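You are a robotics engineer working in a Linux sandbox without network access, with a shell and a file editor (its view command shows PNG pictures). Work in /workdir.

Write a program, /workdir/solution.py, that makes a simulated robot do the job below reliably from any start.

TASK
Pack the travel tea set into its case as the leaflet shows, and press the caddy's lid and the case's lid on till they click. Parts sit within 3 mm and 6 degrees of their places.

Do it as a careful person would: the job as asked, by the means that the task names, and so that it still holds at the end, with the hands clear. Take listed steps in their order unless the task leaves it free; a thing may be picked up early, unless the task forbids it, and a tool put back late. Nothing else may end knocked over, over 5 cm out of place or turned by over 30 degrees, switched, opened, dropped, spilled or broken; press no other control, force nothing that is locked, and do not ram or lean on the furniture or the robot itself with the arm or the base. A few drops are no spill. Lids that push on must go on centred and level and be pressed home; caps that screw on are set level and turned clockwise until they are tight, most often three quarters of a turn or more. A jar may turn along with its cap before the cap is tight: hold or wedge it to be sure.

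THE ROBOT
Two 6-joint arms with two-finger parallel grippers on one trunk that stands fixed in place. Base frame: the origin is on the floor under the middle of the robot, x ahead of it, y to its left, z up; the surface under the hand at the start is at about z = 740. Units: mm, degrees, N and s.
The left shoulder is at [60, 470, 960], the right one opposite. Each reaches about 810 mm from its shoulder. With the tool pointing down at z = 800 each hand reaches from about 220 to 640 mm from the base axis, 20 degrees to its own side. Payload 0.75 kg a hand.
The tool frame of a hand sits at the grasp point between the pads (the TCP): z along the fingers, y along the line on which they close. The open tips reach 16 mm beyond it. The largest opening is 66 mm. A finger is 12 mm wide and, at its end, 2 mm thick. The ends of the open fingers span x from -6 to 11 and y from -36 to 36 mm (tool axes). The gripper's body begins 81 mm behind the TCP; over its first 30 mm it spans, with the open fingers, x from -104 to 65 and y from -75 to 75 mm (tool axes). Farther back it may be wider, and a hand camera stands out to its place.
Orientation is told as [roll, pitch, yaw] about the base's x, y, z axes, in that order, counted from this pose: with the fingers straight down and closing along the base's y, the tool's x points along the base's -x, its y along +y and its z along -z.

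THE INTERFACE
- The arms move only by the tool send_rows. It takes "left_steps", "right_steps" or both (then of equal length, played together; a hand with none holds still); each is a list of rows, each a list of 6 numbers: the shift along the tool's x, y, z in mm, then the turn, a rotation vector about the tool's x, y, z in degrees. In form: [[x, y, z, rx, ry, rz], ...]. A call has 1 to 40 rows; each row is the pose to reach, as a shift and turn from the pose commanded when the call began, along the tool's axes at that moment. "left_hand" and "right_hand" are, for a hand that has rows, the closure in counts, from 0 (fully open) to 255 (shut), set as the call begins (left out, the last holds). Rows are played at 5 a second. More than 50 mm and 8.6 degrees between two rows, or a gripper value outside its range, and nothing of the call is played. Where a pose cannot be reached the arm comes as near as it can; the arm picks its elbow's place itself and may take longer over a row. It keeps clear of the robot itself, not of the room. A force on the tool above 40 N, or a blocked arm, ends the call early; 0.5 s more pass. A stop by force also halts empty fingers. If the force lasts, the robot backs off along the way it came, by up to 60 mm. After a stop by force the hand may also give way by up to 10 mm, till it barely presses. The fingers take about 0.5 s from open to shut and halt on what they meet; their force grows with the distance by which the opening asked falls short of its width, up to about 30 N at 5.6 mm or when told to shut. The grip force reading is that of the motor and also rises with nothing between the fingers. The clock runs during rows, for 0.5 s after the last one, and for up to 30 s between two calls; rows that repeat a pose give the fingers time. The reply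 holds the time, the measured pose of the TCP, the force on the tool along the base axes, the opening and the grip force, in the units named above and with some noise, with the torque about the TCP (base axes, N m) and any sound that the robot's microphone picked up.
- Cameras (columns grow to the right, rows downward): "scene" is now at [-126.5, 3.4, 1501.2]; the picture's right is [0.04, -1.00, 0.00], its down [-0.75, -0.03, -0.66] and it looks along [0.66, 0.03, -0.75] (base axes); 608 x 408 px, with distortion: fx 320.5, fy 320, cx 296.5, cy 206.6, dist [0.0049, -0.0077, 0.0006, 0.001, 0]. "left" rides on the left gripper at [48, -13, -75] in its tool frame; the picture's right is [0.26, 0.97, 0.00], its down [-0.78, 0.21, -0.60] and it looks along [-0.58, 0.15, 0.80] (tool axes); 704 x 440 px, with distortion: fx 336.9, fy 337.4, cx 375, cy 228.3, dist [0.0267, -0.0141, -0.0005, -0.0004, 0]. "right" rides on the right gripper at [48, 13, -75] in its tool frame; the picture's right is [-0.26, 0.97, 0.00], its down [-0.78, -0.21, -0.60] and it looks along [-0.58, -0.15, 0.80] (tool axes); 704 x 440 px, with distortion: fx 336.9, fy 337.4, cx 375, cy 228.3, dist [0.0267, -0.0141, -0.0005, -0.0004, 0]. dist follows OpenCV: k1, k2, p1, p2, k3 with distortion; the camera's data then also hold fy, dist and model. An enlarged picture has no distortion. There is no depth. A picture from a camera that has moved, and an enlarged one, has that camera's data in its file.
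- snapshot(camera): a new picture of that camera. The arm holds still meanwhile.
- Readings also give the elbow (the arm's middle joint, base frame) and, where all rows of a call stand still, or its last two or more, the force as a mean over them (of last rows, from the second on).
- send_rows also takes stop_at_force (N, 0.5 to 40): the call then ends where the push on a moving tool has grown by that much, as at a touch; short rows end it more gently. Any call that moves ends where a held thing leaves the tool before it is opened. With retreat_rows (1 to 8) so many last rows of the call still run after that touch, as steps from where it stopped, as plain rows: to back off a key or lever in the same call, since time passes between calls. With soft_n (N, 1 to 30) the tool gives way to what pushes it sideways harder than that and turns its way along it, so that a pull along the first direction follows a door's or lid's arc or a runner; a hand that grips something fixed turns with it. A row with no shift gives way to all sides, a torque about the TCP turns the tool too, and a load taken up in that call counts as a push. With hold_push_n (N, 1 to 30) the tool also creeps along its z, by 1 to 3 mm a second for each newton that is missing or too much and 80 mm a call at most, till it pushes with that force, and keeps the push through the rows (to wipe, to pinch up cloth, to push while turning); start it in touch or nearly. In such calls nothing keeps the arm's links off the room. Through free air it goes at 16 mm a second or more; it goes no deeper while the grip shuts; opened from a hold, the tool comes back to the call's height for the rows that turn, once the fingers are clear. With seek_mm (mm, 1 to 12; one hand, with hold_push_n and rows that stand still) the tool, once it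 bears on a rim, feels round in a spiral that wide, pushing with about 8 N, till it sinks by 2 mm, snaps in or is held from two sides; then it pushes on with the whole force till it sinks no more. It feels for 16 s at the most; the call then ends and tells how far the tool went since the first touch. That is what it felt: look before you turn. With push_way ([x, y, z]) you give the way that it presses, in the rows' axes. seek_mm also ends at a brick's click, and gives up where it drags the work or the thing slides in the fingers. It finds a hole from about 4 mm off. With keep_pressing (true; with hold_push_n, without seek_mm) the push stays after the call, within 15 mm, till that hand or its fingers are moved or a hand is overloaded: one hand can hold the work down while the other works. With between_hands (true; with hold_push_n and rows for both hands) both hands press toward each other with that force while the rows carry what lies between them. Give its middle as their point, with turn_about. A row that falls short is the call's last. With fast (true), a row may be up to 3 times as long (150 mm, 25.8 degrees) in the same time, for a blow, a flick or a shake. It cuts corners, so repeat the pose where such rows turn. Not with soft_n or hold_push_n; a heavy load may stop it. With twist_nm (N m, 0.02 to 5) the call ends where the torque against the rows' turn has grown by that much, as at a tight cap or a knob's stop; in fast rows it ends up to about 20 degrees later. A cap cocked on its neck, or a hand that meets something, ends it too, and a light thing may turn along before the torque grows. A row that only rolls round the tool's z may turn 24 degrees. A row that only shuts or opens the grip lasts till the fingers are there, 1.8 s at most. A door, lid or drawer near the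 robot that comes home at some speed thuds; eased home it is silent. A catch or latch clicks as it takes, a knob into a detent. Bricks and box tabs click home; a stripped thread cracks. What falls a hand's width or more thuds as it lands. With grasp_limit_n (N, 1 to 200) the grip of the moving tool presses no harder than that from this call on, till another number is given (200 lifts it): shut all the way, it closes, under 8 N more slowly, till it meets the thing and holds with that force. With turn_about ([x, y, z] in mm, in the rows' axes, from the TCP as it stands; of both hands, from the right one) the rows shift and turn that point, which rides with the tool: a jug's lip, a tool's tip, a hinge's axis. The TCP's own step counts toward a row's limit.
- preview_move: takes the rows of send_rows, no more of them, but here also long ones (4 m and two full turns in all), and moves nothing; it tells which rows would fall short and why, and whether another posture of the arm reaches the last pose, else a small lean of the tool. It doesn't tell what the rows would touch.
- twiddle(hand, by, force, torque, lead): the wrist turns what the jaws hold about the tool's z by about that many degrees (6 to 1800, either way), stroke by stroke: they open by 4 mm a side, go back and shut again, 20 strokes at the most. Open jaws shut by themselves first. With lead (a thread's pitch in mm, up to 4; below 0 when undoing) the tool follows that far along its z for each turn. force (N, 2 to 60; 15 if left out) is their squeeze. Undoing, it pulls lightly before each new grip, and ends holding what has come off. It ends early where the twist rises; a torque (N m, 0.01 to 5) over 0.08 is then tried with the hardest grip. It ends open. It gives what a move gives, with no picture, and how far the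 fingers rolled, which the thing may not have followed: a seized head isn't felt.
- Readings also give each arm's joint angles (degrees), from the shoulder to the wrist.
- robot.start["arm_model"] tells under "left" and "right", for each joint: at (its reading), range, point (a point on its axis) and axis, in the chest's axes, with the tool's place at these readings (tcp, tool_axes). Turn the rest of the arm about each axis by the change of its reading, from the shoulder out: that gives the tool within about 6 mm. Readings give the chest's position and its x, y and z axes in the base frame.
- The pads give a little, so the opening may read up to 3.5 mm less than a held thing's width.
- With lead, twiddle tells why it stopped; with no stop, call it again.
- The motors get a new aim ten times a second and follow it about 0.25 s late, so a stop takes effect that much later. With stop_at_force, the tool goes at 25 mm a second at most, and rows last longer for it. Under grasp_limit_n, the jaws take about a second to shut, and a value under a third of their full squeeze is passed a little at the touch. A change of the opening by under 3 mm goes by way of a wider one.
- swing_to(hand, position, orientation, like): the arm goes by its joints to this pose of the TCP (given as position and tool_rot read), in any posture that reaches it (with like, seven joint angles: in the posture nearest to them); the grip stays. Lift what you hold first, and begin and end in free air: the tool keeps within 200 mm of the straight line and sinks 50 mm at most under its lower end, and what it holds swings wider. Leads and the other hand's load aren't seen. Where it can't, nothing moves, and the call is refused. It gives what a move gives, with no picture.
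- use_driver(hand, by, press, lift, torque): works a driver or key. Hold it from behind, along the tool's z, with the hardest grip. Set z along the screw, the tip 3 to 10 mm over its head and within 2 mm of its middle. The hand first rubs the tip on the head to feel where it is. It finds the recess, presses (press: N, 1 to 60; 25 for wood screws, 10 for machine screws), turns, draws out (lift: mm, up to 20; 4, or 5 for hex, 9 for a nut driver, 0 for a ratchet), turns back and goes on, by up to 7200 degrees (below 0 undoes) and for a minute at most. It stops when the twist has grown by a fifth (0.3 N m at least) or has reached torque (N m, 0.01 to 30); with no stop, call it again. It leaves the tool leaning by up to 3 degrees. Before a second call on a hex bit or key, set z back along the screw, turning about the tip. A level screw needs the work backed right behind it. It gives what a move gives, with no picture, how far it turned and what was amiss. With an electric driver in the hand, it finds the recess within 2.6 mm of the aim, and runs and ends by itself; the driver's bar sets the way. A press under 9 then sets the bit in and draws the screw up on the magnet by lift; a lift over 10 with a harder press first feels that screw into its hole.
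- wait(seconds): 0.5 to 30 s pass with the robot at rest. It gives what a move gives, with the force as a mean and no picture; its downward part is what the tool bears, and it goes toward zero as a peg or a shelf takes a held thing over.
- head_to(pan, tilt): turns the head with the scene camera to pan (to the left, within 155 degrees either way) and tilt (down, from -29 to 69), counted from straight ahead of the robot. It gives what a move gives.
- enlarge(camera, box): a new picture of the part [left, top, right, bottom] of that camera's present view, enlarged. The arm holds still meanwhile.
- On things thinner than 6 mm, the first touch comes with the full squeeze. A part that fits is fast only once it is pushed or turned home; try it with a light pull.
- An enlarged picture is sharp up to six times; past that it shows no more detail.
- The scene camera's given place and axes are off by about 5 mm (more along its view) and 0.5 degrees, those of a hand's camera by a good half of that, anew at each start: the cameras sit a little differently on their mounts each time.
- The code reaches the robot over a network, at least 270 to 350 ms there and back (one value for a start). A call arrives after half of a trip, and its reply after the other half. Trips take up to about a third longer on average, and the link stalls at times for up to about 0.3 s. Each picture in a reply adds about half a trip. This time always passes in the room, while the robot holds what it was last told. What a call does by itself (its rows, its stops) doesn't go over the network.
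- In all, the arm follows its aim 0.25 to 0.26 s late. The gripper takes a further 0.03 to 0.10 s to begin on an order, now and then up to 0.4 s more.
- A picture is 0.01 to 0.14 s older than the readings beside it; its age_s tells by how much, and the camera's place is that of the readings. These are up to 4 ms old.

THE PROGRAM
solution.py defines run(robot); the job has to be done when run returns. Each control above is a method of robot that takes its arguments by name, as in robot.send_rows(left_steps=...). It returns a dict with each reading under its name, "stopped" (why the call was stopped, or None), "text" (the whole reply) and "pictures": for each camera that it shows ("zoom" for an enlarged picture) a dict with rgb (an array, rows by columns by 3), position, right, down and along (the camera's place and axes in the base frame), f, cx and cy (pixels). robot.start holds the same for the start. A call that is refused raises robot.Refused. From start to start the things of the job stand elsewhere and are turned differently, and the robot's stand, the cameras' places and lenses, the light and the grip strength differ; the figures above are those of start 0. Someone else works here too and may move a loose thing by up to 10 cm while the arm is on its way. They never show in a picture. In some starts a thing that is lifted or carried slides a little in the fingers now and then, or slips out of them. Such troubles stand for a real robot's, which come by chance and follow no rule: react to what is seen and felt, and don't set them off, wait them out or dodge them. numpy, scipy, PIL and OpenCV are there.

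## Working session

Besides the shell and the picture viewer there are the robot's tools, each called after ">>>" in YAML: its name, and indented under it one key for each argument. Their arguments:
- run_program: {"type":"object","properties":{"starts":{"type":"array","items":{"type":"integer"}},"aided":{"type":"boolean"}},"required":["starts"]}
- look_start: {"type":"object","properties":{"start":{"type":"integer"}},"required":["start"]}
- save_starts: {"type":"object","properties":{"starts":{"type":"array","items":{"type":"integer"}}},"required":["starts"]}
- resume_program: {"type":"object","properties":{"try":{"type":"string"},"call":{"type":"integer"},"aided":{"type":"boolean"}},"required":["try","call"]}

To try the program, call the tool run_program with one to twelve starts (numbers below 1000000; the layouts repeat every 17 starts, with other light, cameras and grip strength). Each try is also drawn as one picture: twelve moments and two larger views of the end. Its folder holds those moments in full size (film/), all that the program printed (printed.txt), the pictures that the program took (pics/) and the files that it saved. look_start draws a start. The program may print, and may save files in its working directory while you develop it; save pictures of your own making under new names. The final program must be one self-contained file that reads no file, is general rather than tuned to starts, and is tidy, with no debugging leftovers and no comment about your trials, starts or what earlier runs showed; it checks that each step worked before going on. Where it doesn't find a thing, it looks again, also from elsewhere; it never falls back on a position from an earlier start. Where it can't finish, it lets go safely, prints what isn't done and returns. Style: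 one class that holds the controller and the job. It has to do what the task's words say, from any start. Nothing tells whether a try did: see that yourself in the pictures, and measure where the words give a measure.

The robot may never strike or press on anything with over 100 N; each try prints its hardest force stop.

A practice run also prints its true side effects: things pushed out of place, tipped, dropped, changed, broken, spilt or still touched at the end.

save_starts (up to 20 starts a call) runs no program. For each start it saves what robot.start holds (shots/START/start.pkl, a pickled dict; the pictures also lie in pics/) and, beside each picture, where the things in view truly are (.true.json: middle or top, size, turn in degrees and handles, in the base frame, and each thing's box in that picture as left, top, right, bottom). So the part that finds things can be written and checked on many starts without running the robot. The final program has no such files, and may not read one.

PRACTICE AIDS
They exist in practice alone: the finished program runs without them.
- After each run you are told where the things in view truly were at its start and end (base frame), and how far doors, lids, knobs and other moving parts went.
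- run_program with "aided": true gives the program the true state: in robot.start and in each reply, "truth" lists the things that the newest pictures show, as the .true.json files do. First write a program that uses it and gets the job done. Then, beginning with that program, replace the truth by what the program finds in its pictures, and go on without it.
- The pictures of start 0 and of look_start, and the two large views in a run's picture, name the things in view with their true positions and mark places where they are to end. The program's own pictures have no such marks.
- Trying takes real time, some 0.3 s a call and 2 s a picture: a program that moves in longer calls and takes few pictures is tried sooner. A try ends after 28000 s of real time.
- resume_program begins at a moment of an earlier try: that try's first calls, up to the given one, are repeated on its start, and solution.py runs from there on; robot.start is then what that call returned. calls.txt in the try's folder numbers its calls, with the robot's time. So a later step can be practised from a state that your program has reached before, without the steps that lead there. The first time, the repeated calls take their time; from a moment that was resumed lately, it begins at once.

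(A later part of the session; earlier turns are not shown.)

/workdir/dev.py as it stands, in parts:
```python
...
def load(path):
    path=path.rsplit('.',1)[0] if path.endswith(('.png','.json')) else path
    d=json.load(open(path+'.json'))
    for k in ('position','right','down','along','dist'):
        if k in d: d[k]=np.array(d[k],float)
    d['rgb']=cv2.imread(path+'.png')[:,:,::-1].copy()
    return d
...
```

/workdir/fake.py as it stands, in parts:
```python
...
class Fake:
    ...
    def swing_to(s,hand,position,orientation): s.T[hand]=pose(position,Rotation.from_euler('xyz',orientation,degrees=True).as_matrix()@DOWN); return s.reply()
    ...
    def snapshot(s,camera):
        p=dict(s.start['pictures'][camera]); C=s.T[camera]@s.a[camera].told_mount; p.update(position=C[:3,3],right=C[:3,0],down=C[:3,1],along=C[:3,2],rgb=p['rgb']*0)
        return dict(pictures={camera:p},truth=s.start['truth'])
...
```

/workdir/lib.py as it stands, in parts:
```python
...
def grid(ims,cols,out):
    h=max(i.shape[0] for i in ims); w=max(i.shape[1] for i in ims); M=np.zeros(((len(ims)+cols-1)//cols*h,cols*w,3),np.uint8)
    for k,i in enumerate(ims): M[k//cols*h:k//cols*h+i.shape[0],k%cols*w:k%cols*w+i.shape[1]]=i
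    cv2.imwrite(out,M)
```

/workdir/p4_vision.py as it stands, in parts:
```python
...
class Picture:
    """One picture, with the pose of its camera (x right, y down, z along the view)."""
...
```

View /workdir/start0/pics/000_scene.png

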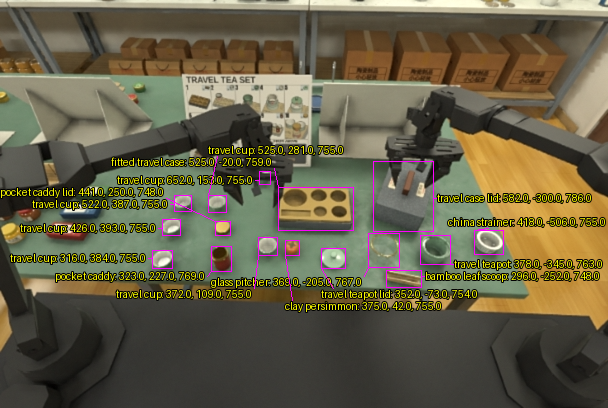

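```bash
cd /workdir && cat > solution.py <<'EOF'
import pickle, numpy as np
def run(robot):
    for h,s in (('left',1),('right',-1)): robot.swing_to(hand=h,position=[340,450*s,1070],orientation=[0,0,0])
    r=robot.head_to(pan=0,tilt=52)
    r=robot.snapshot(camera='scene'); out=dict(whole=r['pictures']['scene'],truth=r.get('truth'),tiles=[])
    for top in (92,200):
        for left in (44,215,386):
            out['tiles'].append(robot.enlarge(camera='scene',box=[left,top,left+178,top+120])['pictures']['zoom'])
    pickle.dump(out,open('log.pkl','wb'))
EOF
```

```text
(no output)
```

>>> run_program:
  starts: [17,18,19,20,21,22,23,24,25]
  aided: true

```text
start 17: the program ran to its end; ended at 9 s after 10 calls; force stops 0; side effects: none; picture: runs/015_start17/film.png
truly, at the start (base frame, mm): fitted travel case middle [525.0, -20.0, 759.0], turned -90.0 degrees; glass pitcher middle [370.0, -205.0, 767.0], turned -94.0 degrees; travel teapot middle [378.0, -345.0, 763.0], turned -100.0 degrees; china strainer middle [418.0, -506.0, 755.0], turned -179.0 degrees; travel teapot lid middle [352.0, -73.0, 754.0], turned -162.0 degrees; travel cup middle [652.0, 153.0, 755.0], turned 75.0 degrees; travel cup middle [426.0, 393.0, 755.0], turned -159.0 degrees; travel cup middle [524.0, 281.0, 755.0], turned -41.0 degrees; travel cup middle [372.0, 109.0, 755.0], turned -96.0 degrees; travel cup middle [316.0, 384.0, 755.0], turned -176.0 degrees; travel cup middle [522.0, 387.0, 755.0], turned 65.0 degrees; pocket caddy middle [323.0, 227.0, 769.0], turned -166.0 degrees; clay persimmon middle [375.0, 42.0, 755.0], turned 166.0 degrees; bamboo leaf scoop middle [296.0, -252.0, 748.0], turned -100.0 degrees; pocket caddy lid middle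 [441.0, 250.0, 748.0], turned -180.0 degrees; travel case lid middle [582.0, -300.0, 786.0], turned 158.0 degrees
truly, at the end (base frame, mm): fitted travel case middle [525.0, -20.0, 759.0], turned -90.0 degrees; glass pitcher middle [370.0, -205.0, 767.0], turned -94.0 degrees; travel teapot middle [378.0, -345.0, 763.0], turned -100.0 degrees; china strainer middle [418.0, -506.0, 755.0], turned -179.0 degrees; travel teapot lid middle [352.0, -73.0, 754.0], turned -162.0 degrees; travel cup middle [652.0, 153.0, 755.0], turned 75.0 degrees; travel cup middle [426.0, 393.0, 755.0], turned -159.0 degrees; travel cup middle [524.0, 281.0, 755.0], turned -41.0 degrees; travel cup middle [372.0, 109.0, 755.0], turned -96.0 degrees; travel cup middle [316.0, 384.0, 755.0], turned -176.0 degrees; travel cup middle [522.0, 387.0, 755.0], turned 65.0 degrees; pocket caddy middle [323.0, 227.0, 769.0], turned -166.0 degrees; clay persimmon middle [375.0, 42.0, 755.0], turned 166.0 degrees; bamboo leaf scoop middle [296.0, -252.0, 748.0], turned -100.0 degrees; pocket caddy lid middle [441.0, 250.0, 748.0], turned -180.0 degrees; travel case lid middle [582.0, -300.0, 786.0], turned 158.0 degrees

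start 18: the program ran to its end; ended at 9 s after 10 calls; force stops 0; side effects: none; picture: runs/015_start18/film.png
truly, at the start (base frame, mm): fitted travel case middle [564.0, 94.0, 759.0], turned 97.0 degrees; glass pitcher middle [362.0, -51.0, 767.0], turned -109.0 degrees; travel teapot middle [377.0, -201.0, 763.0], turned -103.0 degrees; china strainer middle [351.0, -326.0, 755.0], turned 16.0 degrees; travel teapot lid middle [396.0, 48.0, 754.0], turned 180.0 degrees; travel cup middle [482.0, 263.0, 755.0], turned -90.0 degrees; travel cup middle [570.0, 329.0, 755.0], turned -120.0 degrees; travel cup middle [619.0, 483.0, 755.0], turned 176.0 degrees; travel cup middle [437.0, 522.0, 755.0], turned -106.0 degrees; travel cup middle [474.0, 392.0, 755.0], turned 26.0 degrees; travel cup middle [531.0, 522.0, 755.0], turned -86.0 degrees; pocket caddy middle [398.0, 285.0, 769.0], turned -114.0 degrees; clay persimmon middle [328.0, 487.0, 755.0], turned -77.0 degrees; bamboo leaf scoop middle [377.0, 170.0, 748.0], turned -35.0 degrees; pocket caddy lid middle [325.0, 276.0, 748.0], turned 90.0 degrees; travel case lid middle [582.0, -196.0, 786.0], turned 45.0 degrees
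truly, at the end (base frame, mm): fitted travel case middle [564.0, 94.0, 759.0], turned 97.0 degrees; glass pitcher middle [362.0, -51.0, 767.0], turned -109.0 degrees; travel teapot middle [377.0, -201.0, 763.0], turned -103.0 degrees; china strainer middle [351.0, -326.0, 755.0], turned 16.0 degrees; travel teapot lid middle [396.0, 48.0, 754.0], turned 180.0 degrees; travel cup middle [482.0, 263.0, 755.0], turned -90.0 degrees; travel cup middle [570.0, 329.0, 755.0], turned -120.0 degrees; travel cup middle [619.0, 483.0, 755.0], turned 176.0 degrees; travel cup middle [437.0, 522.0, 755.0], turned -106.0 degrees; travel cup middle [474.0, 392.0, 755.0], turned 26.0 degrees; travel cup middle [531.0, 522.0, 755.0], turned -86.0 degrees; pocket caddy middle [398.0, 285.0, 769.0], turned -114.0 degrees; clay persimmon middle [328.0, 487.0, 755.0], turned -77.0 degrees; bamboo leaf scoop middle [377.0, 170.0, 748.0], turned -35.0 degrees; pocket caddy lid middle [325.0, 276.0, 748.0], turned 90.0 degrees; travel case lid middle [582.0, -196.0, 786.0], turned 45.0 degrees

start 19: the program ran to its end; ended at 9 s after 10 calls; force stops 0; side effects: none; picture: runs/015_start19/film.png
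truly, at the start (base frame, mm): fitted travel case middle [517.0, 24.0, 759.0], turned -85.0 degrees; glass pitcher middle [390.0, -161.0, 767.0], turned -84.0 degrees; travel teapot middle [404.0, -280.0, 763.0], turned -93.0 degrees; china strainer middle [398.0, -447.0, 755.0], turned 151.0 degrees; travel teapot lid middle [333.0, 2.0, 754.0], turned -83.0 degrees; travel cup middle [384.0, 502.0, 755.0], turned -138.0 degrees; travel cup middle [389.0, 391.0, 755.0], turned -86.0 degrees; travel cup middle [308.0, 402.0, 755.0], turned 15.0 degrees; travel cup middle [647.0, -55.0, 755.0], turned -1.0 degrees; travel cup middle [544.0, 272.0, 755.0], turned 62.0 degrees; travel cup middle [633.0, 291.0, 755.0], turned -125.0 degrees; pocket caddy middle [323.0, 199.0, 769.0], turned -166.0 degrees; clay persimmon middle [485.0, 475.0, 755.0], turned -173.0 degrees; bamboo leaf scoop middle [320.0, -96.0, 748.0], turned -89.0 degrees; pocket caddy lid middle [403.0, 266.0, 748.0], turned 23.0 degrees; travel case lid middle [589.0, -232.0, 786.0], turned 31.0 degrees
truly, at the end (base frame, mm): fitted travel case middle [517.0, 24.0, 759.0], turned -85.0 degrees; glass pitcher middle [390.0, -161.0, 767.0], turned -84.0 degrees; travel teapot middle [404.0, -280.0, 763.0], turned -93.0 degrees; china strainer middle [398.0, -447.0, 755.0], turned 151.0 degrees; travel teapot lid middle [333.0, 2.0, 754.0], turned -83.0 degrees; travel cup middle [384.0, 502.0, 755.0], turned -138.0 degrees; travel cup middle [389.0, 391.0, 755.0], turned -86.0 degrees; travel cup middle [308.0, 402.0, 755.0], turned 15.0 degrees; travel cup middle [647.0, -55.0, 755.0], turned -1.0 degrees; travel cup middle [544.0, 272.0, 755.0], turned 62.0 degrees; travel cup middle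 [633.0, 291.0, 755.0], turned -125.0 degrees; pocket caddy middle [323.0, 199.0, 769.0], turned -166.0 degrees; clay persimmon middle [485.0, 475.0, 755.0], turned -173.0 degrees; bamboo leaf scoop middle [320.0, -96.0, 748.0], turned -89.0 degrees; pocket caddy lid middle [403.0, 266.0, 748.0], turned 23.0 degrees; travel case lid middle [589.0, -232.0, 786.0], turned 31.0 degrees

start 20: the program ran to its end; ended at 8 s after 10 calls; force stops 0; side effects: none; picture: runs/015_start20/film.png
truly, at the start (base frame, mm): fitted travel case middle [531.0, -22.0, 759.0], turned -91.0 degrees; glass pitcher middle [494.0, -202.0, 767.0], turned 108.0 degrees; travel teapot middle [397.0, -309.0, 763.0], turned -10.0 degrees; china strainer middle [529.0, -476.0, 755.0], turned -154.0 degrees; travel teapot lid middle [369.0, -106.0, 754.0], turned 60.0 degrees; travel cup middle [490.0, 289.0, 755.0], turned -83.0 degrees; travel cup middle [587.0, 396.0, 755.0], turned -10.0 degrees; travel cup middle [495.0, 186.0, 755.0], turned -158.0 degrees; travel cup middle [362.0, 194.0, 755.0], turned -158.0 degrees; travel cup middle [498.0, 473.0, 755.0], turned -157.0 degrees; travel cup middle [493.0, 392.0, 755.0], turned 95.0 degrees; pocket caddy middle [615.0, 287.0, 769.0], turned 88.0 degrees; clay persimmon middle [598.0, 193.0, 755.0], turned -99.0 degrees; bamboo leaf scoop middle [386.0, 313.0, 748.0], turned -50.0 degrees; pocket caddy lid middle [393.0, 85.0, 748.0], turned 103.0 degrees; travel case lid middle [649.0, -278.0, 786.0], turned -95.0 degrees
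truly, at the end (base frame, mm): fitted travel case middle [531.0, -22.0, 759.0], turned -91.0 degrees; glass pitcher middle [494.0, -202.0, 767.0], turned 108.0 degrees; travel teapot middle [397.0, -309.0, 763.0], turned -10.0 degrees; china strainer middle [529.0, -476.0, 755.0], turned -154.0 degrees; travel teapot lid middle [369.0, -106.0, 754.0], turned 60.0 degrees; travel cup middle [490.0, 289.0, 755.0], turned -83.0 degrees; travel cup middle [587.0, 396.0, 755.0], turned -10.0 degrees; travel cup middle [495.0, 186.0, 755.0], turned -158.0 degrees; travel cup middle [362.0, 194.0, 755.0], turned -158.0 degrees; travel cup middle [498.0, 473.0, 755.0], turned -157.0 degrees; travel cup middle [493.0, 392.0, 755.0], turned 95.0 degrees; pocket caddy middle [615.0, 287.0, 769.0], turned 88.0 degrees; clay persimmon middle [598.0, 193.0, 755.0], turned -99.0 degrees; bamboo leaf scoop middle [386.0, 313.0, 748.0], turned -50.0 degrees; pocket caddy lid middle [393.0, 85.0, 748.0], turned 103.0 degrees; travel case lid middle [649.0, -278.0, 786.0], turned -95.0 degrees

start 21: the program ran to its end; ended at 8 s after 10 calls; force stops 0; side effects: none; picture: runs/015_start21/film.png
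truly, at the start (base frame, mm): fitted travel case middle [511.0, 56.0, 759.0], turned -93.0 degrees; glass pitcher middle [365.0, -103.0, 767.0], turned 14.0 degrees; travel teapot middle [492.0, -362.0, 763.0], turned 55.0 degrees; china strainer middle [341.0, -394.0, 755.0], turned -95.0 degrees; travel teapot lid middle [315.0, 4.0, 754.0], turned 75.0 degrees; travel cup middle [645.0, 35.0, 755.0], turned -42.0 degrees; travel cup middle [576.0, 419.0, 755.0], turned 155.0 degrees; travel cup middle [417.0, 280.0, 755.0], turned 116.0 degrees; travel cup middle [327.0, 334.0, 755.0], turned 161.0 degrees; travel cup middle [528.0, 322.0, 755.0], turned -28.0 degrees; travel cup middle [419.0, 429.0, 755.0], turned 13.0 degrees; pocket caddy middle [502.0, 237.0, 769.0], turned -165.0 degrees; clay persimmon middle [330.0, 413.0, 755.0], turned 98.0 degrees; bamboo leaf scoop middle [324.0, 116.0, 748.0], turned 123.0 degrees; pocket caddy lid middle [525.0, 519.0, 748.0], turned 65.0 degrees; travel case lid middle [574.0, -189.0, 786.0], turned 176.0 degrees
truly, at the end (base frame, mm): fitted travel case middle [511.0, 56.0, 759.0], turned -93.0 degrees; glass pitcher middle [365.0, -103.0, 767.0], turned 14.0 degrees; travel teapot middle [492.0, -362.0, 763.0], turned 55.0 degrees; china strainer middle [341.0, -394.0, 755.0], turned -95.0 degrees; travel teapot lid middle [315.0, 4.0, 754.0], turned 75.0 degrees; travel cup middle [645.0, 35.0, 755.0], turned -42.0 degrees; travel cup middle [576.0, 419.0, 755.0], turned 155.0 degrees; travel cup middle [417.0, 280.0, 755.0], turned 116.0 degrees; travel cup middle [327.0, 334.0, 755.0], turned 161.0 degrees; travel cup middle [528.0, 322.0, 755.0], turned -28.0 degrees; travel cup middle [419.0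, 429.0, 755.0], turned 13.0 degrees; pocket caddy middle [502.0, 237.0, 769.0], turned -165.0 degrees; clay persimmon middle [330.0, 413.0, 755.0], turned 98.0 degrees; bamboo leaf scoop middle [324.0, 116.0, 748.0], turned 123.0 degrees; pocket caddy lid middle [525.0, 519.0, 748.0], turned 65.0 degrees; travel case lid middle [574.0, -189.0, 786.0], turned 176.0 degrees

start 22: the program ran to its end; ended at 8 s after 10 calls; force stops 0; side effects: none; picture: runs/015_start22/film.png
truly, at the start (base frame, mm): fitted travel case middle [500.0, -46.0, 759.0], turned -77.0 degrees; glass pitcher middle [319.0, -221.0, 767.0], turned -51.0 degrees; travel teapot middle [318.0, -390.0, 763.0], turned -109.0 degrees; china strainer middle [401.0, -506.0, 755.0], turned 66.0 degrees; travel teapot lid middle [340.0, -89.0, 754.0], turned -47.0 degrees; travel cup middle [516.0, 128.0, 755.0], turned -105.0 degrees; travel cup middle [530.0, 209.0, 755.0], turned -3.0 degrees; travel cup middle [541.0, 344.0, 755.0], turned -10.0 degrees; travel cup middle [421.0, 168.0, 755.0], turned -55.0 degrees; travel cup middle [354.0, 30.0, 755.0], turned 72.0 degrees; travel cup middle [568.0, 439.0, 755.0], turned -9.0 degrees; pocket caddy middle [275.0, 16.0, 769.0], turned -60.0 degrees; clay persimmon middle [337.0, 401.0, 755.0], turned -152.0 degrees; bamboo leaf scoop middle [301.0, 153.0, 748.0], turned 37.0 degrees; pocket caddy lid middle [360.0, 272.0, 748.0], turned -91.0 degrees; travel case lid middle [569.0, -309.0, 786.0], turned -155.0 degrees
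truly, at the end (base frame, mm): fitted travel case middle [500.0, -46.0, 759.0], turned -77.0 degrees; glass pitcher middle [319.0, -221.0, 767.0], turned -51.0 degrees; travel teapot middle [318.0, -390.0, 763.0], turned -109.0 degrees; china strainer middle [401.0, -506.0, 755.0], turned 66.0 degrees; travel teapot lid middle [340.0, -89.0, 754.0], turned -47.0 degrees; travel cup middle [516.0, 128.0, 755.0], turned -105.0 degrees; travel cup middle [530.0, 209.0, 755.0], turned -3.0 degrees; travel cup middle [541.0, 344.0, 755.0], turned -10.0 degrees; travel cup middle [421.0, 168.0, 755.0], turned -55.0 degrees; travel cup middle [354.0, 30.0, 755.0], turned 72.0 degrees; travel cup middle [568.0, 439.0, 755.0], turned -9.0 degrees; pocket caddy middle [275.0, 16.0, 769.0], turned -60.0 degrees; clay persimmon middle [337.0, 401.0, 755.0], turned -152.0 degrees; bamboo leaf scoop middle [301.0, 153.0, 748.0], turned 37.0 degrees; pocket caddy lid middle [360.0, 272.0, 748.0], turned -91.0 degrees; travel case lid middle [569.0, -309.0, 786.0], turned -155.0 degrees

start 23: the program ran to its end; ended at 10 s after 10 calls; force stops 0; side effects: none; picture: runs/015_start23/film.png
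truly, at the start (base frame, mm): fitted travel case middle [525.0, 30.0, 759.0], turned -90.0 degrees; glass pitcher middle [377.0, -173.0, 767.0], turned -104.0 degrees; travel teapot middle [349.0, -301.0, 763.0], turned 18.0 degrees; china strainer middle [409.0, -466.0, 755.0], turned 14.0 degrees; travel teapot lid middle [380.0, -8.0, 754.0], turned 59.0 degrees; travel cup middle [492.0, 195.0, 755.0], turned 103.0 degrees; travel cup middle [586.0, 302.0, 755.0], turned -178.0 degrees; travel cup middle [559.0, 427.0, 755.0], turned -1.0 degrees; travel cup middle [315.0, 222.0, 755.0], turned -12.0 degrees; travel cup middle [388.0, 475.0, 755.0], turned -120.0 degrees; travel cup middle [493.0, 279.0, 755.0], turned 74.0 degrees; pocket caddy middle [408.0, 120.0, 769.0], turned 133.0 degrees; clay persimmon middle [408.0, 319.0, 755.0], turned -82.0 degrees; bamboo leaf scoop middle [335.0, 126.0, 748.0], turned -70.0 degrees; pocket caddy lid middle [336.0, 345.0, 748.0], turned 54.0 degrees; travel case lid middle [597.0, -243.0, 786.0], turned 44.0 degrees
truly, at the end (base frame, mm): fitted travel case middle [525.0, 30.0, 759.0], turned -90.0 degrees; glass pitcher middle [377.0, -173.0, 767.0], turned -104.0 degrees; travel teapot middle [349.0, -301.0, 763.0], turned 18.0 degrees; china strainer middle [409.0, -466.0, 755.0], turned 14.0 degrees; travel teapot lid middle [380.0, -8.0, 754.0], turned 59.0 degrees; travel cup middle [492.0, 195.0, 755.0], turned 103.0 degrees; travel cup middle [586.0, 302.0, 755.0], turned -178.0 degrees; travel cup middle [559.0, 427.0, 755.0], turned -1.0 degrees; travel cup middle [315.0, 222.0, 755.0], turned -12.0 degrees; travel cup middle [388.0, 475.0, 755.0], turned -120.0 degrees; travel cup middle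 [493.0, 279.0, 755.0], turned 74.0 degrees; pocket caddy middle [408.0, 120.0, 769.0], turned 133.0 degrees; clay persimmon middle [408.0, 319.0, 755.0], turned -82.0 degrees; bamboo leaf scoop middle [335.0, 126.0, 748.0], turned -70.0 degrees; pocket caddy lid middle [336.0, 345.0, 748.0], turned 54.0 degrees; travel case lid middle [597.0, -243.0, 786.0], turned 44.0 degrees

start 24: the program ran to its end; ended at 9 s after 10 calls; force stops 0; side effects: none; picture: runs/015_start24/film.png
truly, at the start (base frame, mm): fitted travel case middle [554.0, 16.0, 759.0], turned -100.0 degrees; glass pitcher middle [465.0, -224.0, 767.0], turned 165.0 degrees; travel teapot middle [369.0, -338.0, 763.0], turned -172.0 degrees; china strainer middle [391.0, -447.0, 755.0], turned -132.0 degrees; travel teapot lid middle [396.0, -109.0, 754.0], turned 154.0 degrees; travel cup middle [321.0, 99.0, 755.0], turned 18.0 degrees; travel cup middle [550.0, 209.0, 755.0], turned 178.0 degrees; travel cup middle [556.0, 303.0, 755.0], turned -170.0 degrees; travel cup middle [544.0, 464.0, 755.0], turned 25.0 degrees; travel cup middle [405.0, 167.0, 755.0], turned 177.0 degrees; travel cup middle [441.0, 322.0, 755.0], turned 169.0 degrees; pocket caddy middle [300.0, -110.0, 769.0], turned 2.0 degrees; clay persimmon middle [372.0, 445.0, 755.0], turned 113.0 degrees; bamboo leaf scoop middle [344.0, 9.0, 748.0], turned -46.0 degrees; pocket caddy lid middle [628.0, 421.0, 748.0], turned -17.0 degrees; travel case lid middle [616.0, -318.0, 786.0], turned -102.0 degrees
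truly, at the end (base frame, mm): fitted travel case middle [554.0, 16.0, 759.0], turned -100.0 degrees; glass pitcher middle [465.0, -224.0, 767.0], turned 165.0 degrees; travel teapot middle [369.0, -338.0, 763.0], turned -172.0 degrees; china strainer middle [391.0, -447.0, 755.0], turned -132.0 degrees; travel teapot lid middle [396.0, -109.0, 754.0], turned 154.0 degrees; travel cup middle [321.0, 99.0, 755.0], turned 18.0 degrees; travel cup middle [550.0, 209.0, 755.0], turned 178.0 degrees; travel cup middle [556.0, 303.0, 755.0], turned -170.0 degrees; travel cup middle [544.0, 464.0, 755.0], turned 25.0 degrees; travel cup middle [405.0, 167.0, 755.0], turned 177.0 degrees; travel cup middle [441.0, 322.0, 755.0], turned 169.0 degrees; pocket caddy middle [300.0, -110.0, 769.0], turned 2.0 degrees; clay persimmon middle [372.0, 445.0, 755.0], turned 113.0 degrees; bamboo leaf scoop middle [344.0, 9.0, 748.0], turned -46.0 degrees; pocket caddy lid middle [628.0, 421.0, 748.0], turned -17.0 degrees; travel case lid middle [616.0, -318.0, 786.0], turned -102.0 degrees

start 25: the program ran to its end; ended at 9 s after 10 calls; force stops 0; side effects: none; picture: runs/015_start25/film.png
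truly, at the start (base frame, mm): fitted travel case middle [459.0, 83.0, 759.0], turned 87.0 degrees; glass pitcher middle [372.0, -157.0, 767.0], turned 40.0 degrees; travel teapot middle [430.0, -357.0, 763.0], turned -104.0 degrees; china strainer middle [303.0, -277.0, 755.0], turned 105.0 degrees; travel teapot lid middle [275.0, 62.0, 754.0], turned 168.0 degrees; travel cup middle [591.0, 487.0, 755.0], turned -14.0 degrees; travel cup middle [375.0, 560.0, 755.0], turned 22.0 degrees; travel cup middle [508.0, 248.0, 755.0], turned 9.0 degrees; travel cup middle [281.0, -30.0, 755.0], turned 85.0 degrees; travel cup middle [472.0, 338.0, 755.0], turned 26.0 degrees; travel cup middle [300.0, 365.0, 755.0], turned 97.0 degrees; pocket caddy middle [378.0, 409.0, 769.0], turned 94.0 degrees; clay persimmon middle [385.0, 303.0, 755.0], turned -46.0 degrees; bamboo leaf scoop middle [353.0, 237.0, 748.0], turned 168.0 degrees; pocket caddy lid middle [551.0, 574.0, 748.0], turned -68.0 degrees; travel case lid middle [585.0, -195.0, 786.0], turned -12.0 degrees
truly, at the end (base frame, mm): fitted travel case middle [459.0, 83.0, 759.0], turned 87.0 degrees; glass pitcher middle [372.0, -157.0, 767.0], turned 40.0 degrees; travel teapot middle [430.0, -357.0, 763.0], turned -104.0 degrees; china strainer middle [303.0, -277.0, 755.0], turned 105.0 degrees; travel teapot lid middle [275.0, 62.0, 754.0], turned 168.0 degrees; travel cup middle [591.0, 487.0, 755.0], turned -14.0 degrees; travel cup middle [375.0, 560.0, 755.0], turned 22.0 degrees; travel cup middle [508.0, 248.0, 755.0], turned 9.0 degrees; travel cup middle [281.0, -30.0, 755.0], turned 85.0 degrees; travel cup middle [472.0, 338.0, 755.0], turned 26.0 degrees; travel cup middle [300.0, 365.0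, 755.0], turned 97.0 degrees; pocket caddy middle [378.0, 409.0, 769.0], turned 94.0 degrees; clay persimmon middle [385.0, 303.0, 755.0], turned -46.0 degrees; bamboo leaf scoop middle [353.0, 237.0, 748.0], turned 168.0 degrees; pocket caddy lid middle [551.0, 574.0, 748.0], turned -68.0 degrees; travel case lid middle [585.0, -195.0, 786.0], turned -12.0 degrees
```

>>> run_program:
  starts: [26,27,28,29,30,31,32,33]
  aided: true

```text
start 26: the program ran to its end; ended at 9 s after 10 calls; force stops 0; side effects: none; picture: runs/016_start26/film.png
truly, at the start (base frame, mm): fitted travel case middle [500.0, -68.0, 759.0], turned -92.0 degrees; glass pitcher middle [365.0, -192.0, 767.0], turned -11.0 degrees; travel teapot middle [358.0, -308.0, 763.0], turned -110.0 degrees; china strainer middle [393.0, -465.0, 755.0], turned 145.0 degrees; travel teapot lid middle [367.0, -48.0, 754.0], turned 158.0 degrees; travel cup middle [439.0, 137.0, 755.0], turned 166.0 degrees; travel cup middle [587.0, 182.0, 755.0], turned 123.0 degrees; travel cup middle [588.0, 345.0, 755.0], turned 68.0 degrees; travel cup middle [672.0, -87.0, 755.0], turned -2.0 degrees; travel cup middle [558.0, 472.0, 755.0], turned 143.0 degrees; travel cup middle [468.0, 357.0, 755.0], turned -178.0 degrees; pocket caddy middle [392.0, 253.0, 769.0], turned 56.0 degrees; clay persimmon middle [314.0, 259.0, 755.0], turned -137.0 degrees; bamboo leaf scoop middle [489.0, 231.0, 748.0], turned 9.0 degrees; pocket caddy lid middle [354.0, 130.0, 748.0], turned -2.0 degrees; travel case lid middle [605.0, -370.0, 786.0], turned 20.0 degrees
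truly, at the end (base frame, mm): fitted travel case middle [500.0, -68.0, 759.0], turned -92.0 degrees; glass pitcher middle [365.0, -192.0, 767.0], turned -11.0 degrees; travel teapot middle [358.0, -308.0, 763.0], turned -110.0 degrees; china strainer middle [393.0, -465.0, 755.0], turned 145.0 degrees; travel teapot lid middle [367.0, -48.0, 754.0], turned 158.0 degrees; travel cup middle [439.0, 137.0, 755.0], turned 166.0 degrees; travel cup middle [587.0, 182.0, 755.0], turned 123.0 degrees; travel cup middle [588.0, 345.0, 755.0], turned 68.0 degrees; travel cup middle [672.0, -87.0, 755.0], turned -2.0 degrees; travel cup middle [558.0, 472.0, 755.0], turned 143.0 degrees; travel cup middle [468.0, 357.0, 755.0], turned -178.0 degrees; pocket caddy middle [392.0, 253.0, 769.0], turned 56.0 degrees; clay persimmon middle [314.0, 259.0, 755.0], turned -137.0 degrees; bamboo leaf scoop middle [489.0, 231.0, 748.0], turned 9.0 degrees; pocket caddy lid middle [354.0, 130.0, 748.0], turned -2.0 degrees; travel case lid middle [605.0, -370.0, 786.0], turned 20.0 degrees

start 27: the program ran to its end; ended at 9 s after 10 calls; force stops 0; side effects: none; picture: runs/016_start27/film.png
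truly, at the start (base frame, mm): fitted travel case middle [556.0, 7.0, 759.0], turned 94.0 degrees; glass pitcher middle [403.0, -211.0, 767.0], turned 139.0 degrees; travel teapot middle [368.0, -336.0, 763.0], turned -76.0 degrees; china strainer middle [471.0, -478.0, 755.0], turned -151.0 degrees; travel teapot lid middle [381.0, -30.0, 754.0], turned 68.0 degrees; travel cup middle [523.0, 176.0, 755.0], turned -103.0 degrees; travel cup middle [317.0, 123.0, 755.0], turned -92.0 degrees; travel cup middle [394.0, 72.0, 755.0], turned 7.0 degrees; travel cup middle [411.0, 183.0, 755.0], turned 43.0 degrees; travel cup middle [467.0, 297.0, 755.0], turned -162.0 degrees; travel cup middle [447.0, 388.0, 755.0], turned 180.0 degrees; pocket caddy middle [341.0, -115.0, 769.0], turned 119.0 degrees; clay persimmon middle [338.0, 404.0, 755.0], turned 52.0 degrees; bamboo leaf scoop middle [634.0, 202.0, 748.0], turned -96.0 degrees; pocket caddy lid middle [587.0, 353.0, 748.0], turned -152.0 degrees; travel case lid middle [621.0, -335.0, 786.0], turned 7.0 degrees
truly, at the end (base frame, mm): fitted travel case middle [556.0, 7.0, 759.0], turned 94.0 degrees; glass pitcher middle [403.0, -211.0, 767.0], turned 139.0 degrees; travel teapot middle [368.0, -336.0, 763.0], turned -76.0 degrees; china strainer middle [471.0, -478.0, 755.0], turned -151.0 degrees; travel teapot lid middle [381.0, -30.0, 754.0], turned 68.0 degrees; travel cup middle [523.0, 176.0, 755.0], turned -103.0 degrees; travel cup middle [317.0, 123.0, 755.0], turned -92.0 degrees; travel cup middle [394.0, 72.0, 755.0], turned 7.0 degrees; travel cup middle [411.0, 183.0, 755.0], turned 43.0 degrees; travel cup middle [467.0, 297.0, 755.0], turned -162.0 degrees; travel cup middle [447.0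, 388.0, 755.0], turned 180.0 degrees; pocket caddy middle [341.0, -115.0, 769.0], turned 119.0 degrees; clay persimmon middle [338.0, 404.0, 755.0], turned 52.0 degrees; bamboo leaf scoop middle [634.0, 202.0, 748.0], turned -96.0 degrees; pocket caddy lid middle [587.0, 353.0, 748.0], turned -152.0 degrees; travel case lid middle [621.0, -335.0, 786.0], turned 7.0 degrees

start 28: the program ran to its end; ended at 9 s after 10 calls; force stops 0; side effects: none; picture: runs/016_start28/film.png
truly, at the start (base frame, mm): fitted travel case middle [492.0, 25.0, 759.0], turned -94.0 degrees; glass pitcher middle [295.0, -78.0, 767.0], turned -85.0 degrees; travel teapot middle [336.0, -315.0, 763.0], turned 28.0 degrees; china strainer middle [474.0, -285.0, 755.0], turned 133.0 degrees; travel teapot lid middle [359.0, -194.0, 754.0], turned -63.0 degrees; travel cup middle [562.0, 190.0, 755.0], turned 23.0 degrees; travel cup middle [500.0, 406.0, 755.0], turned 165.0 degrees; travel cup middle [432.0, 231.0, 755.0], turned 115.0 degrees; travel cup middle [281.0, 159.0, 755.0], turned 14.0 degrees; travel cup middle [316.0, 482.0, 755.0], turned 114.0 degrees; travel cup middle [545.0, 322.0, 755.0], turned -7.0 degrees; pocket caddy middle [339.0, 42.0, 769.0], turned 115.0 degrees; clay persimmon middle [336.0, 279.0, 755.0], turned 48.0 degrees; bamboo leaf scoop middle [352.0, 134.0, 748.0], turned -93.0 degrees; pocket caddy lid middle [377.0, 365.0, 748.0], turned 122.0 degrees; travel case lid middle [619.0, -228.0, 786.0], turned -87.0 degrees
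truly, at the end (base frame, mm): fitted travel case middle [492.0, 25.0, 759.0], turned -94.0 degrees; glass pitcher middle [295.0, -78.0, 767.0], turned -85.0 degrees; travel teapot middle [336.0, -315.0, 763.0], turned 28.0 degrees; china strainer middle [474.0, -285.0, 755.0], turned 133.0 degrees; travel teapot lid middle [359.0, -194.0, 754.0], turned -63.0 degrees; travel cup middle [562.0, 190.0, 755.0], turned 23.0 degrees; travel cup middle [500.0, 406.0, 755.0], turned 165.0 degrees; travel cup middle [432.0, 231.0, 755.0], turned 115.0 degrees; travel cup middle [281.0, 159.0, 755.0], turned 14.0 degrees; travel cup middle [316.0, 482.0, 755.0], turned 114.0 degrees; travel cup middle [545.0, 322.0, 755.0], turned -7.0 degrees; pocket caddy middle [339.0, 42.0, 769.0], turned 115.0 degrees; clay persimmon middle [336.0, 279.0, 755.0], turned 48.0 degrees; bamboo leaf scoop middle [352.0, 134.0, 748.0], turned -93.0 degrees; pocket caddy lid middle [377.0, 365.0, 748.0], turned 122.0 degrees; travel case lid middle [619.0, -228.0, 786.0], turned -87.0 degrees

start 29: the program ran to its end; ended at 8 s after 10 calls; force stops 0; side effects: none; picture: runs/016_start29/film.png
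truly, at the start (base frame, mm): fitted travel case middle [559.0, 38.0, 759.0], turned 90.0 degrees; glass pitcher middle [345.0, -233.0, 767.0], turned -56.0 degrees; travel teapot middle [405.0, -336.0, 763.0], turned 179.0 degrees; china strainer middle [446.0, -442.0, 755.0], turned -99.0 degrees; travel teapot lid middle [399.0, -99.0, 754.0], turned 43.0 degrees; travel cup middle [398.0, 231.0, 755.0], turned -62.0 degrees; travel cup middle [620.0, 428.0, 755.0], turned 86.0 degrees; travel cup middle [501.0, 292.0, 755.0], turned 111.0 degrees; travel cup middle [412.0, 143.0, 755.0], turned -168.0 degrees; travel cup middle [478.0, 426.0, 755.0], turned -63.0 degrees; travel cup middle [532.0, 203.0, 755.0], turned 92.0 degrees; pocket caddy middle [314.0, 290.0, 769.0], turned -67.0 degrees; clay persimmon middle [359.0, 400.0, 755.0], turned 158.0 degrees; bamboo leaf scoop middle [386.0, 65.0, 748.0], turned -8.0 degrees; pocket caddy lid middle [330.0, 131.0, 748.0], turned -22.0 degrees; travel case lid middle [631.0, -224.0, 786.0], turned -161.0 degrees
truly, at the end (base frame, mm): fitted travel case middle [559.0, 38.0, 759.0], turned 90.0 degrees; glass pitcher middle [345.0, -233.0, 767.0], turned -56.0 degrees; travel teapot middle [405.0, -336.0, 763.0], turned 179.0 degrees; china strainer middle [446.0, -442.0, 755.0], turned -99.0 degrees; travel teapot lid middle [399.0, -99.0, 754.0], turned 43.0 degrees; travel cup middle [398.0, 231.0, 755.0], turned -62.0 degrees; travel cup middle [620.0, 428.0, 755.0], turned 86.0 degrees; travel cup middle [501.0, 292.0, 755.0], turned 111.0 degrees; travel cup middle [412.0, 143.0, 755.0], turned -168.0 degrees; travel cup middle [478.0, 426.0, 755.0], turned -63.0 degrees; travel cup middle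 [532.0, 203.0, 755.0], turned 92.0 degrees; pocket caddy middle [314.0, 290.0, 769.0], turned -67.0 degrees; clay persimmon middle [359.0, 400.0, 755.0], turned 158.0 degrees; bamboo leaf scoop middle [386.0, 65.0, 748.0], turned -8.0 degrees; pocket caddy lid middle [330.0, 131.0, 748.0], turned -22.0 degrees; travel case lid middle [631.0, -224.0, 786.0], turned -161.0 degrees

start 30: the program ran to its end; ended at 8 s after 10 calls; force stops 0; side effects: none; picture: runs/016_start30/film.png
truly, at the start (base frame, mm): fitted travel case middle [558.0, 63.0, 759.0], turned 100.0 degrees; glass pitcher middle [431.0, -369.0, 767.0], turned 78.0 degrees; travel teapot middle [331.0, -9.0, 763.0], turned -89.0 degrees; china strainer middle [334.0, -376.0, 755.0], turned 175.0 degrees; travel teapot lid middle [352.0, 110.0, 754.0], turned 49.0 degrees; travel cup middle [550.0, 244.0, 755.0], turned -103.0 degrees; travel cup middle [402.0, 429.0, 755.0], turned -2.0 degrees; travel cup middle [546.0, 575.0, 755.0], turned -61.0 degrees; travel cup middle [573.0, 354.0, 755.0], turned -122.0 degrees; travel cup middle [414.0, 299.0, 755.0], turned 166.0 degrees; travel cup middle [510.0, 476.0, 755.0], turned -76.0 degrees; pocket caddy middle [606.0, 441.0, 769.0], turned 161.0 degrees; clay persimmon middle [404.0, 193.0, 755.0], turned 176.0 degrees; bamboo leaf scoop middle [383.0, -110.0, 748.0], turned -81.0 degrees; pocket caddy lid middle [338.0, 256.0, 748.0], turned 1.0 degrees; travel case lid middle [619.0, -267.0, 786.0], turned -118.0 degrees
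truly, at the end (base frame, mm): fitted travel case middle [558.0, 63.0, 759.0], turned 100.0 degrees; glass pitcher middle [431.0, -369.0, 767.0], turned 78.0 degrees; travel teapot middle [331.0, -9.0, 763.0], turned -89.0 degrees; china strainer middle [334.0, -376.0, 755.0], turned 175.0 degrees; travel teapot lid middle [352.0, 110.0, 754.0], turned 49.0 degrees; travel cup middle [550.0, 244.0, 755.0], turned -103.0 degrees; travel cup middle [402.0, 429.0, 755.0], turned -2.0 degrees; travel cup middle [546.0, 575.0, 755.0], turned -61.0 degrees; travel cup middle [573.0, 354.0, 755.0], turned -122.0 degrees; travel cup middle [414.0, 299.0, 755.0], turned 166.0 degrees; travel cup middle [510.0, 476.0, 755.0], turned -76.0 degrees; pocket caddy middle [606.0, 441.0, 769.0], turned 161.0 degrees; clay persimmon middle [404.0, 193.0, 755.0], turned 176.0 degrees; bamboo leaf scoop middle [383.0, -110.0, 748.0], turned -81.0 degrees; pocket caddy lid middle [338.0, 256.0, 748.0], turned 1.0 degrees; travel case lid middle [619.0, -267.0, 786.0], turned -118.0 degrees

start 31: the program ran to its end; ended at 8 s after 10 calls; force stops 0; side effects: none; picture: runs/016_start31/film.png
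truly, at the start (base frame, mm): fitted travel case middle [567.0, 12.0, 759.0], turned -167.0 degrees; glass pitcher middle [299.0, -49.0, 767.0], turned -104.0 degrees; travel teapot middle [336.0, -200.0, 763.0], turned -137.0 degrees; china strainer middle [376.0, -343.0, 755.0], turned -124.0 degrees; travel teapot lid middle [291.0, 66.0, 754.0], turned -107.0 degrees; travel cup middle [286.0, 317.0, 755.0], turned 13.0 degrees; travel cup middle [409.0, 172.0, 755.0], turned -73.0 degrees; travel cup middle [544.0, 348.0, 755.0], turned 57.0 degrees; travel cup middle [412.0, 346.0, 755.0], turned 125.0 degrees; travel cup middle [546.0, 450.0, 755.0], turned 110.0 degrees; travel cup middle [452.0, 526.0, 755.0], turned -86.0 degrees; pocket caddy middle [555.0, 163.0, 769.0], turned -25.0 degrees; clay persimmon middle [366.0, 493.0, 755.0], turned -69.0 degrees; bamboo leaf scoop middle [304.0, 229.0, 748.0], turned -32.0 degrees; pocket caddy lid middle [282.0, 439.0, 748.0], turned 70.0 degrees; travel case lid middle [558.0, -183.0, 786.0], turned -173.0 degrees
truly, at the end (base frame, mm): fitted travel case middle [567.0, 12.0, 759.0], turned -167.0 degrees; glass pitcher middle [299.0, -49.0, 767.0], turned -104.0 degrees; travel teapot middle [336.0, -200.0, 763.0], turned -137.0 degrees; china strainer middle [376.0, -343.0, 755.0], turned -124.0 degrees; travel teapot lid middle [291.0, 66.0, 754.0], turned -107.0 degrees; travel cup middle [286.0, 317.0, 755.0], turned 13.0 degrees; travel cup middle [409.0, 172.0, 755.0], turned -73.0 degrees; travel cup middle [544.0, 348.0, 755.0], turned 57.0 degrees; travel cup middle [412.0, 346.0, 755.0], turned 125.0 degrees; travel cup middle [546.0, 450.0, 755.0], turned 110.0 degrees; travel cup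 middle [452.0, 526.0, 755.0], turned -86.0 degrees; pocket caddy middle [555.0, 163.0, 769.0], turned -25.0 degrees; clay persimmon middle [366.0, 493.0, 755.0], turned -69.0 degrees; bamboo leaf scoop middle [304.0, 229.0, 748.0], turned -32.0 degrees; pocket caddy lid middle [282.0, 439.0, 748.0], turned 70.0 degrees; travel case lid middle [558.0, -183.0, 786.0], turned -173.0 degrees

start 32: the program ran to its end; ended at 8 s after 10 calls; force stops 0; side effects: none; picture: runs/016_start32/film.png
truly, at the start (base frame, mm): fitted travel case middle [552.0, -26.0, 759.0], turned -92.0 degrees; glass pitcher middle [327.0, -133.0, 767.0], turned 100.0 degrees; travel teapot middle [550.0, -461.0, 763.0], turned 166.0 degrees; china strainer middle [364.0, -322.0, 755.0], turned 4.0 degrees; travel teapot lid middle [373.0, -22.0, 754.0], turned 121.0 degrees; travel cup middle [392.0, 89.0, 755.0], turned -116.0 degrees; travel cup middle [608.0, 235.0, 755.0], turned -86.0 degrees; travel cup middle [525.0, 330.0, 755.0], turned -10.0 degrees; travel cup middle [500.0, 159.0, 755.0], turned -159.0 degrees; travel cup middle [330.0, 379.0, 755.0], turned 34.0 degrees; travel cup middle [429.0, 442.0, 755.0], turned 22.0 degrees; pocket caddy middle [442.0, 245.0, 769.0], turned 161.0 degrees; clay persimmon middle [310.0, 83.0, 755.0], turned 84.0 degrees; bamboo leaf scoop middle [308.0, 231.0, 748.0], turned -102.0 degrees; pocket caddy lid middle [533.0, 236.0, 748.0], turned -171.0 degrees; travel case lid middle [564.0, -285.0, 786.0], turned 9.0 degrees
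truly, at the end (base frame, mm): fitted travel case middle [552.0, -26.0, 759.0], turned -92.0 degrees; glass pitcher middle [327.0, -133.0, 767.0], turned 100.0 degrees; travel teapot middle [550.0, -461.0, 763.0], turned 166.0 degrees; china strainer middle [364.0, -322.0, 755.0], turned 4.0 degrees; travel teapot lid middle [373.0, -22.0, 754.0], turned 121.0 degrees; travel cup middle [392.0, 89.0, 755.0], turned -116.0 degrees; travel cup middle [608.0, 235.0, 755.0], turned -86.0 degrees; travel cup middle [525.0, 330.0, 755.0], turned -10.0 degrees; travel cup middle [500.0, 159.0, 755.0], turned -159.0 degrees; travel cup middle [330.0, 379.0, 755.0], turned 34.0 degrees; travel cup middle [429.0, 442.0, 755.0], turned 22.0 degrees; pocket caddy middle [442.0, 245.0, 769.0], turned 161.0 degrees; clay persimmon middle [310.0, 83.0, 755.0], turned 84.0 degrees; bamboo leaf scoop middle [308.0, 231.0, 748.0], turned -102.0 degrees; pocket caddy lid middle [533.0, 236.0, 748.0], turned -171.0 degrees; travel case lid middle [564.0, -285.0, 786.0], turned 9.0 degrees

start 33: the program ran to its end; ended at 10 s after 10 calls; force stops 0; side effects: none; picture: runs/016_start33/film.png
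truly, at the start (base frame, mm): fitted travel case middle [553.0, 14.0, 759.0], turned -100.0 degrees; glass pitcher middle [367.0, -435.0, 767.0], turned 17.0 degrees; travel teapot middle [342.0, -233.0, 763.0], turned -62.0 degrees; china strainer middle [554.0, -174.0, 755.0], turned 74.0 degrees; travel teapot lid middle [319.0, -101.0, 754.0], turned -179.0 degrees; travel cup middle [324.0, 278.0, 755.0], turned 13.0 degrees; travel cup middle [602.0, 212.0, 755.0], turned 22.0 degrees; travel cup middle [367.0, 166.0, 755.0], turned 122.0 degrees; travel cup middle [406.0, -113.0, 755.0], turned 112.0 degrees; travel cup middle [402.0, 379.0, 755.0], turned -144.0 degrees; travel cup middle [509.0, 294.0, 755.0], turned -71.0 degrees; pocket caddy middle [523.0, 206.0, 769.0], turned -89.0 degrees; clay persimmon middle [590.0, 415.0, 755.0], turned -88.0 degrees; bamboo leaf scoop middle [380.0, 27.0, 748.0], turned 34.0 degrees; pocket caddy lid middle [514.0, 378.0, 748.0], turned -41.0 degrees; travel case lid middle [541.0, -383.0, 786.0], turned -178.0 degrees
truly, at the end (base frame, mm): fitted travel case middle [553.0, 14.0, 759.0], turned -100.0 degrees; glass pitcher middle [367.0, -435.0, 767.0], turned 17.0 degrees; travel teapot middle [342.0, -233.0, 763.0], turned -62.0 degrees; china strainer middle [554.0, -174.0, 755.0], turned 74.0 degrees; travel teapot lid middle [319.0, -101.0, 754.0], turned -179.0 degrees; travel cup middle [324.0, 278.0, 755.0], turned 13.0 degrees; travel cup middle [602.0, 212.0, 755.0], turned 22.0 degrees; travel cup middle [367.0, 166.0, 755.0], turned 122.0 degrees; travel cup middle [406.0, -113.0, 755.0], turned 112.0 degrees; travel cup middle [402.0, 379.0, 755.0], turned -144.0 degrees; travel cup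 middle [509.0, 294.0, 755.0], turned -71.0 degrees; pocket caddy middle [523.0, 206.0, 769.0], turned -89.0 degrees; clay persimmon middle [590.0, 415.0, 755.0], turned -88.0 degrees; bamboo leaf scoop middle [380.0, 27.0, 748.0], turned 34.0 degrees; pocket caddy lid middle [514.0, 378.0, 748.0], turned -41.0 degrees; travel case lid middle [541.0, -383.0, 786.0], turned -178.0 degrees
```

```bash
cd /workdir && python3 -c "
import pickle,numpy as np
d=pickle.load(open('runs/015_start17/log.pkl','rb'))
for p in [d['whole']]+d['tiles']: print({k:(v if k!='rgb' else (v.shape,v.mean((0,1)).round())) for k,v in p.items()})
"
```

```text
{'position': array([-129.7,   -0. , 1496.6]), 'right': array([-1.e-04, -1.e+00,  0.e+00]), 'down': array([-7.885e-01,  1.000e-04, -6.150e-01]), 'along': array([ 6.150e-01, -1.000e-04, -7.885e-01]), 'f': 247.6, 'cx': 296.5, 'cy': 206.6, 'fy': 247.2, 'dist': array([ 0.0049, -0.0077,  0.0006,  0.001 ,  0.    ]), 'model': 'radial', 'age_s': 0.03, 'rgb': ((408, 608, 3), array([118., 112.,  98.]))}
{'position': array([-129.7,   -0. , 1496.6]), 'right': array([-1.e-04, -1.e+00,  0.e+00]), 'down': array([-7.885e-01,  1.000e-04, -6.150e-01]), 'along': array([ 6.150e-01, -1.000e-04, -7.885e-01]), 'f': 833.8, 'cx': 858.8, 'cy': 391.0, 'age_s': 0.041, 'rgb': ((410, 608, 3), array([117., 124., 113.]))}
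{'position': array([-129.7,   -0. , 1496.6]), 'right': array([-1.e-04, -1.e+00,  0.e+00]), 'down': array([-7.885e-01,  1.000e-04, -6.150e-01]), 'along': array([ 6.150e-01, -1.000e-04, -7.885e-01]), 'f': 842.7, 'cx': 278.9, 'cy': 390.9, 'age_s': 0.032, 'rgb': ((410, 608, 3), array([132., 135., 124.]))}
{'position': array([-129.7,   -0. , 1496.6]), 'right': array([-1.e-04, -1.e+00,  0.e+00]), 'down': array([-7.885e-01,  1.000e-04, -6.150e-01]), 'along': array([ 6.150e-01, -1.000e-04, -7.885e-01]), 'f': 837.4, 'cx': -301.9, 'cy': 391.3, 'age_s': 0.033, 'rgb': ((410, 608, 3), array([125., 107.,  73.]))}
{'position': array([-129.7,   -0. , 1496.6]), 'right': array([-1.e-04, -1.e+00,  0.e+00]), 'down': array([-7.885e-01,  1.000e-04, -6.150e-01]), 'along': array([ 6.150e-01, -1.000e-04, -7.885e-01]), 'f': 835.3, 'cx': 859.3, 'cy': 23.3, 'age_s': 0.024, 'rgb': ((410, 608, 3), array([103., 106.,  96.]))}
{'position': array([-129.7,   -0. , 1496.6]), 'right': array([-1.e-04, -1.e+00,  0.e+00]), 'down': array([-7.885e-01,  1.000e-04, -6.150e-01]), 'along': array([ 6.150e-01, -1.000e-04, -7.885e-01]), 'f': 844.5, 'cx': 278.7, 'cy': 22.5, 'age_s': 0.049, 'rgb': ((410, 608, 3), array([92., 98., 90.]))}
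{'position': array([-129.7,   -0. , 1496.6]), 'right': array([-1.e-04, -1.e+00,  0.e+00]), 'down': array([-7.885e-01,  1.000e-04, -6.150e-01]), 'along': array([ 6.150e-01, -1.000e-04, -7.885e-01]), 'f': 839.3, 'cx': -302.5, 'cy': 23.1, 'age_s': 0.04, 'rgb': ((410, 608, 3), array([116., 100.,  70.]))}
```

```bash
cd /workdir && cat >> lib.py <<'EOF'
def stitch(tiles):
    P=[Picture(t) for t in tiles]; f=P[0].focal[0]
    lo=np.min([-p.centre/p.focal for p in P],axis=0)*f; hi=np.max([(p.size-p.centre)/p.focal for p in P],axis=0)*f
    size=tuple((hi-lo).astype(int)); C=np.zeros((*size[::-1],3),np.uint8)
    for p in P:
        k=f/p.focal[0]; cv2.warpAffine(p.rgb,np.c_[k*np.eye(2),-lo-k*p.centre],size,C,cv2.INTER_LINEAR,cv2.BORDER_TRANSPARENT)
    return Picture(dict(tiles[0],rgb=C,cx=-lo[0],cy=-lo[1]))
def survey_log(n):
    return pickle.load(open(glob.glob(f'/workdir/runs/01[56]_start{n}/log.pkl')[0],'rb'))
EOF
cat > t10.py <<'EOF'
from lib import *
ims=[]
for n in range(17,34):
    d=survey_log(n); P=stitch(d['tiles']); print(n,d['whole']['f'],d['whole']['position'],P.size,end='; ')
    if n in(17,22,29): ims.append(cv2.resize(P.rgb[:,:,::-1],None,fx=.75,fy=.75,interpolation=cv2.INTER_AREA))
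grid(ims,1,'v/a.png')
EOF
python3 t10.py
```

```text
17 247.6 [-129.7   -0.  1496.6] [1764  777]; 18 249.6 [-129.7    0.1 1496.7] [1764  776]; 19 258.6 [-129.7    0.  1496.6] [1766  777]; 20 275.6 [-129.7    0.1 1496.6] [1768  777]; 21 302.7 [-129.7    0.1 1496.7] [1769  777]; 22 312.9 [-129.8   -0.1 1496.6] [1768  777]; 23 242.6 [-129.7   -0.  1496.7] [1763  776]; 24 287.0 [-129.7    0.1 1496.7] [1768  777]; 25 293.2 [-129.8    0.  1496.6] [1768  777]; 26 289.7 [-129.6   -0.  1496.7] [1769  777]; 27 243.4 [-129.6    0.1 1496.7] [1764  776]; 28 243.9 [-129.6    0.2 1496.8] [1764  776]; 29 304.2 [-129.7   -0.1 1496.7] [1769  777]; 30 248.7 [-129.7   -0.1 1496.7] [1764  776]; 31 307.7 [-129.8    0.2 1496.6] [1769  777]; 32 257.3 [-129.7   -0.  1496.8] [1766  777]; 33 261.2 [-129.8   -0.1 1496.6] [1766  777]; 
```

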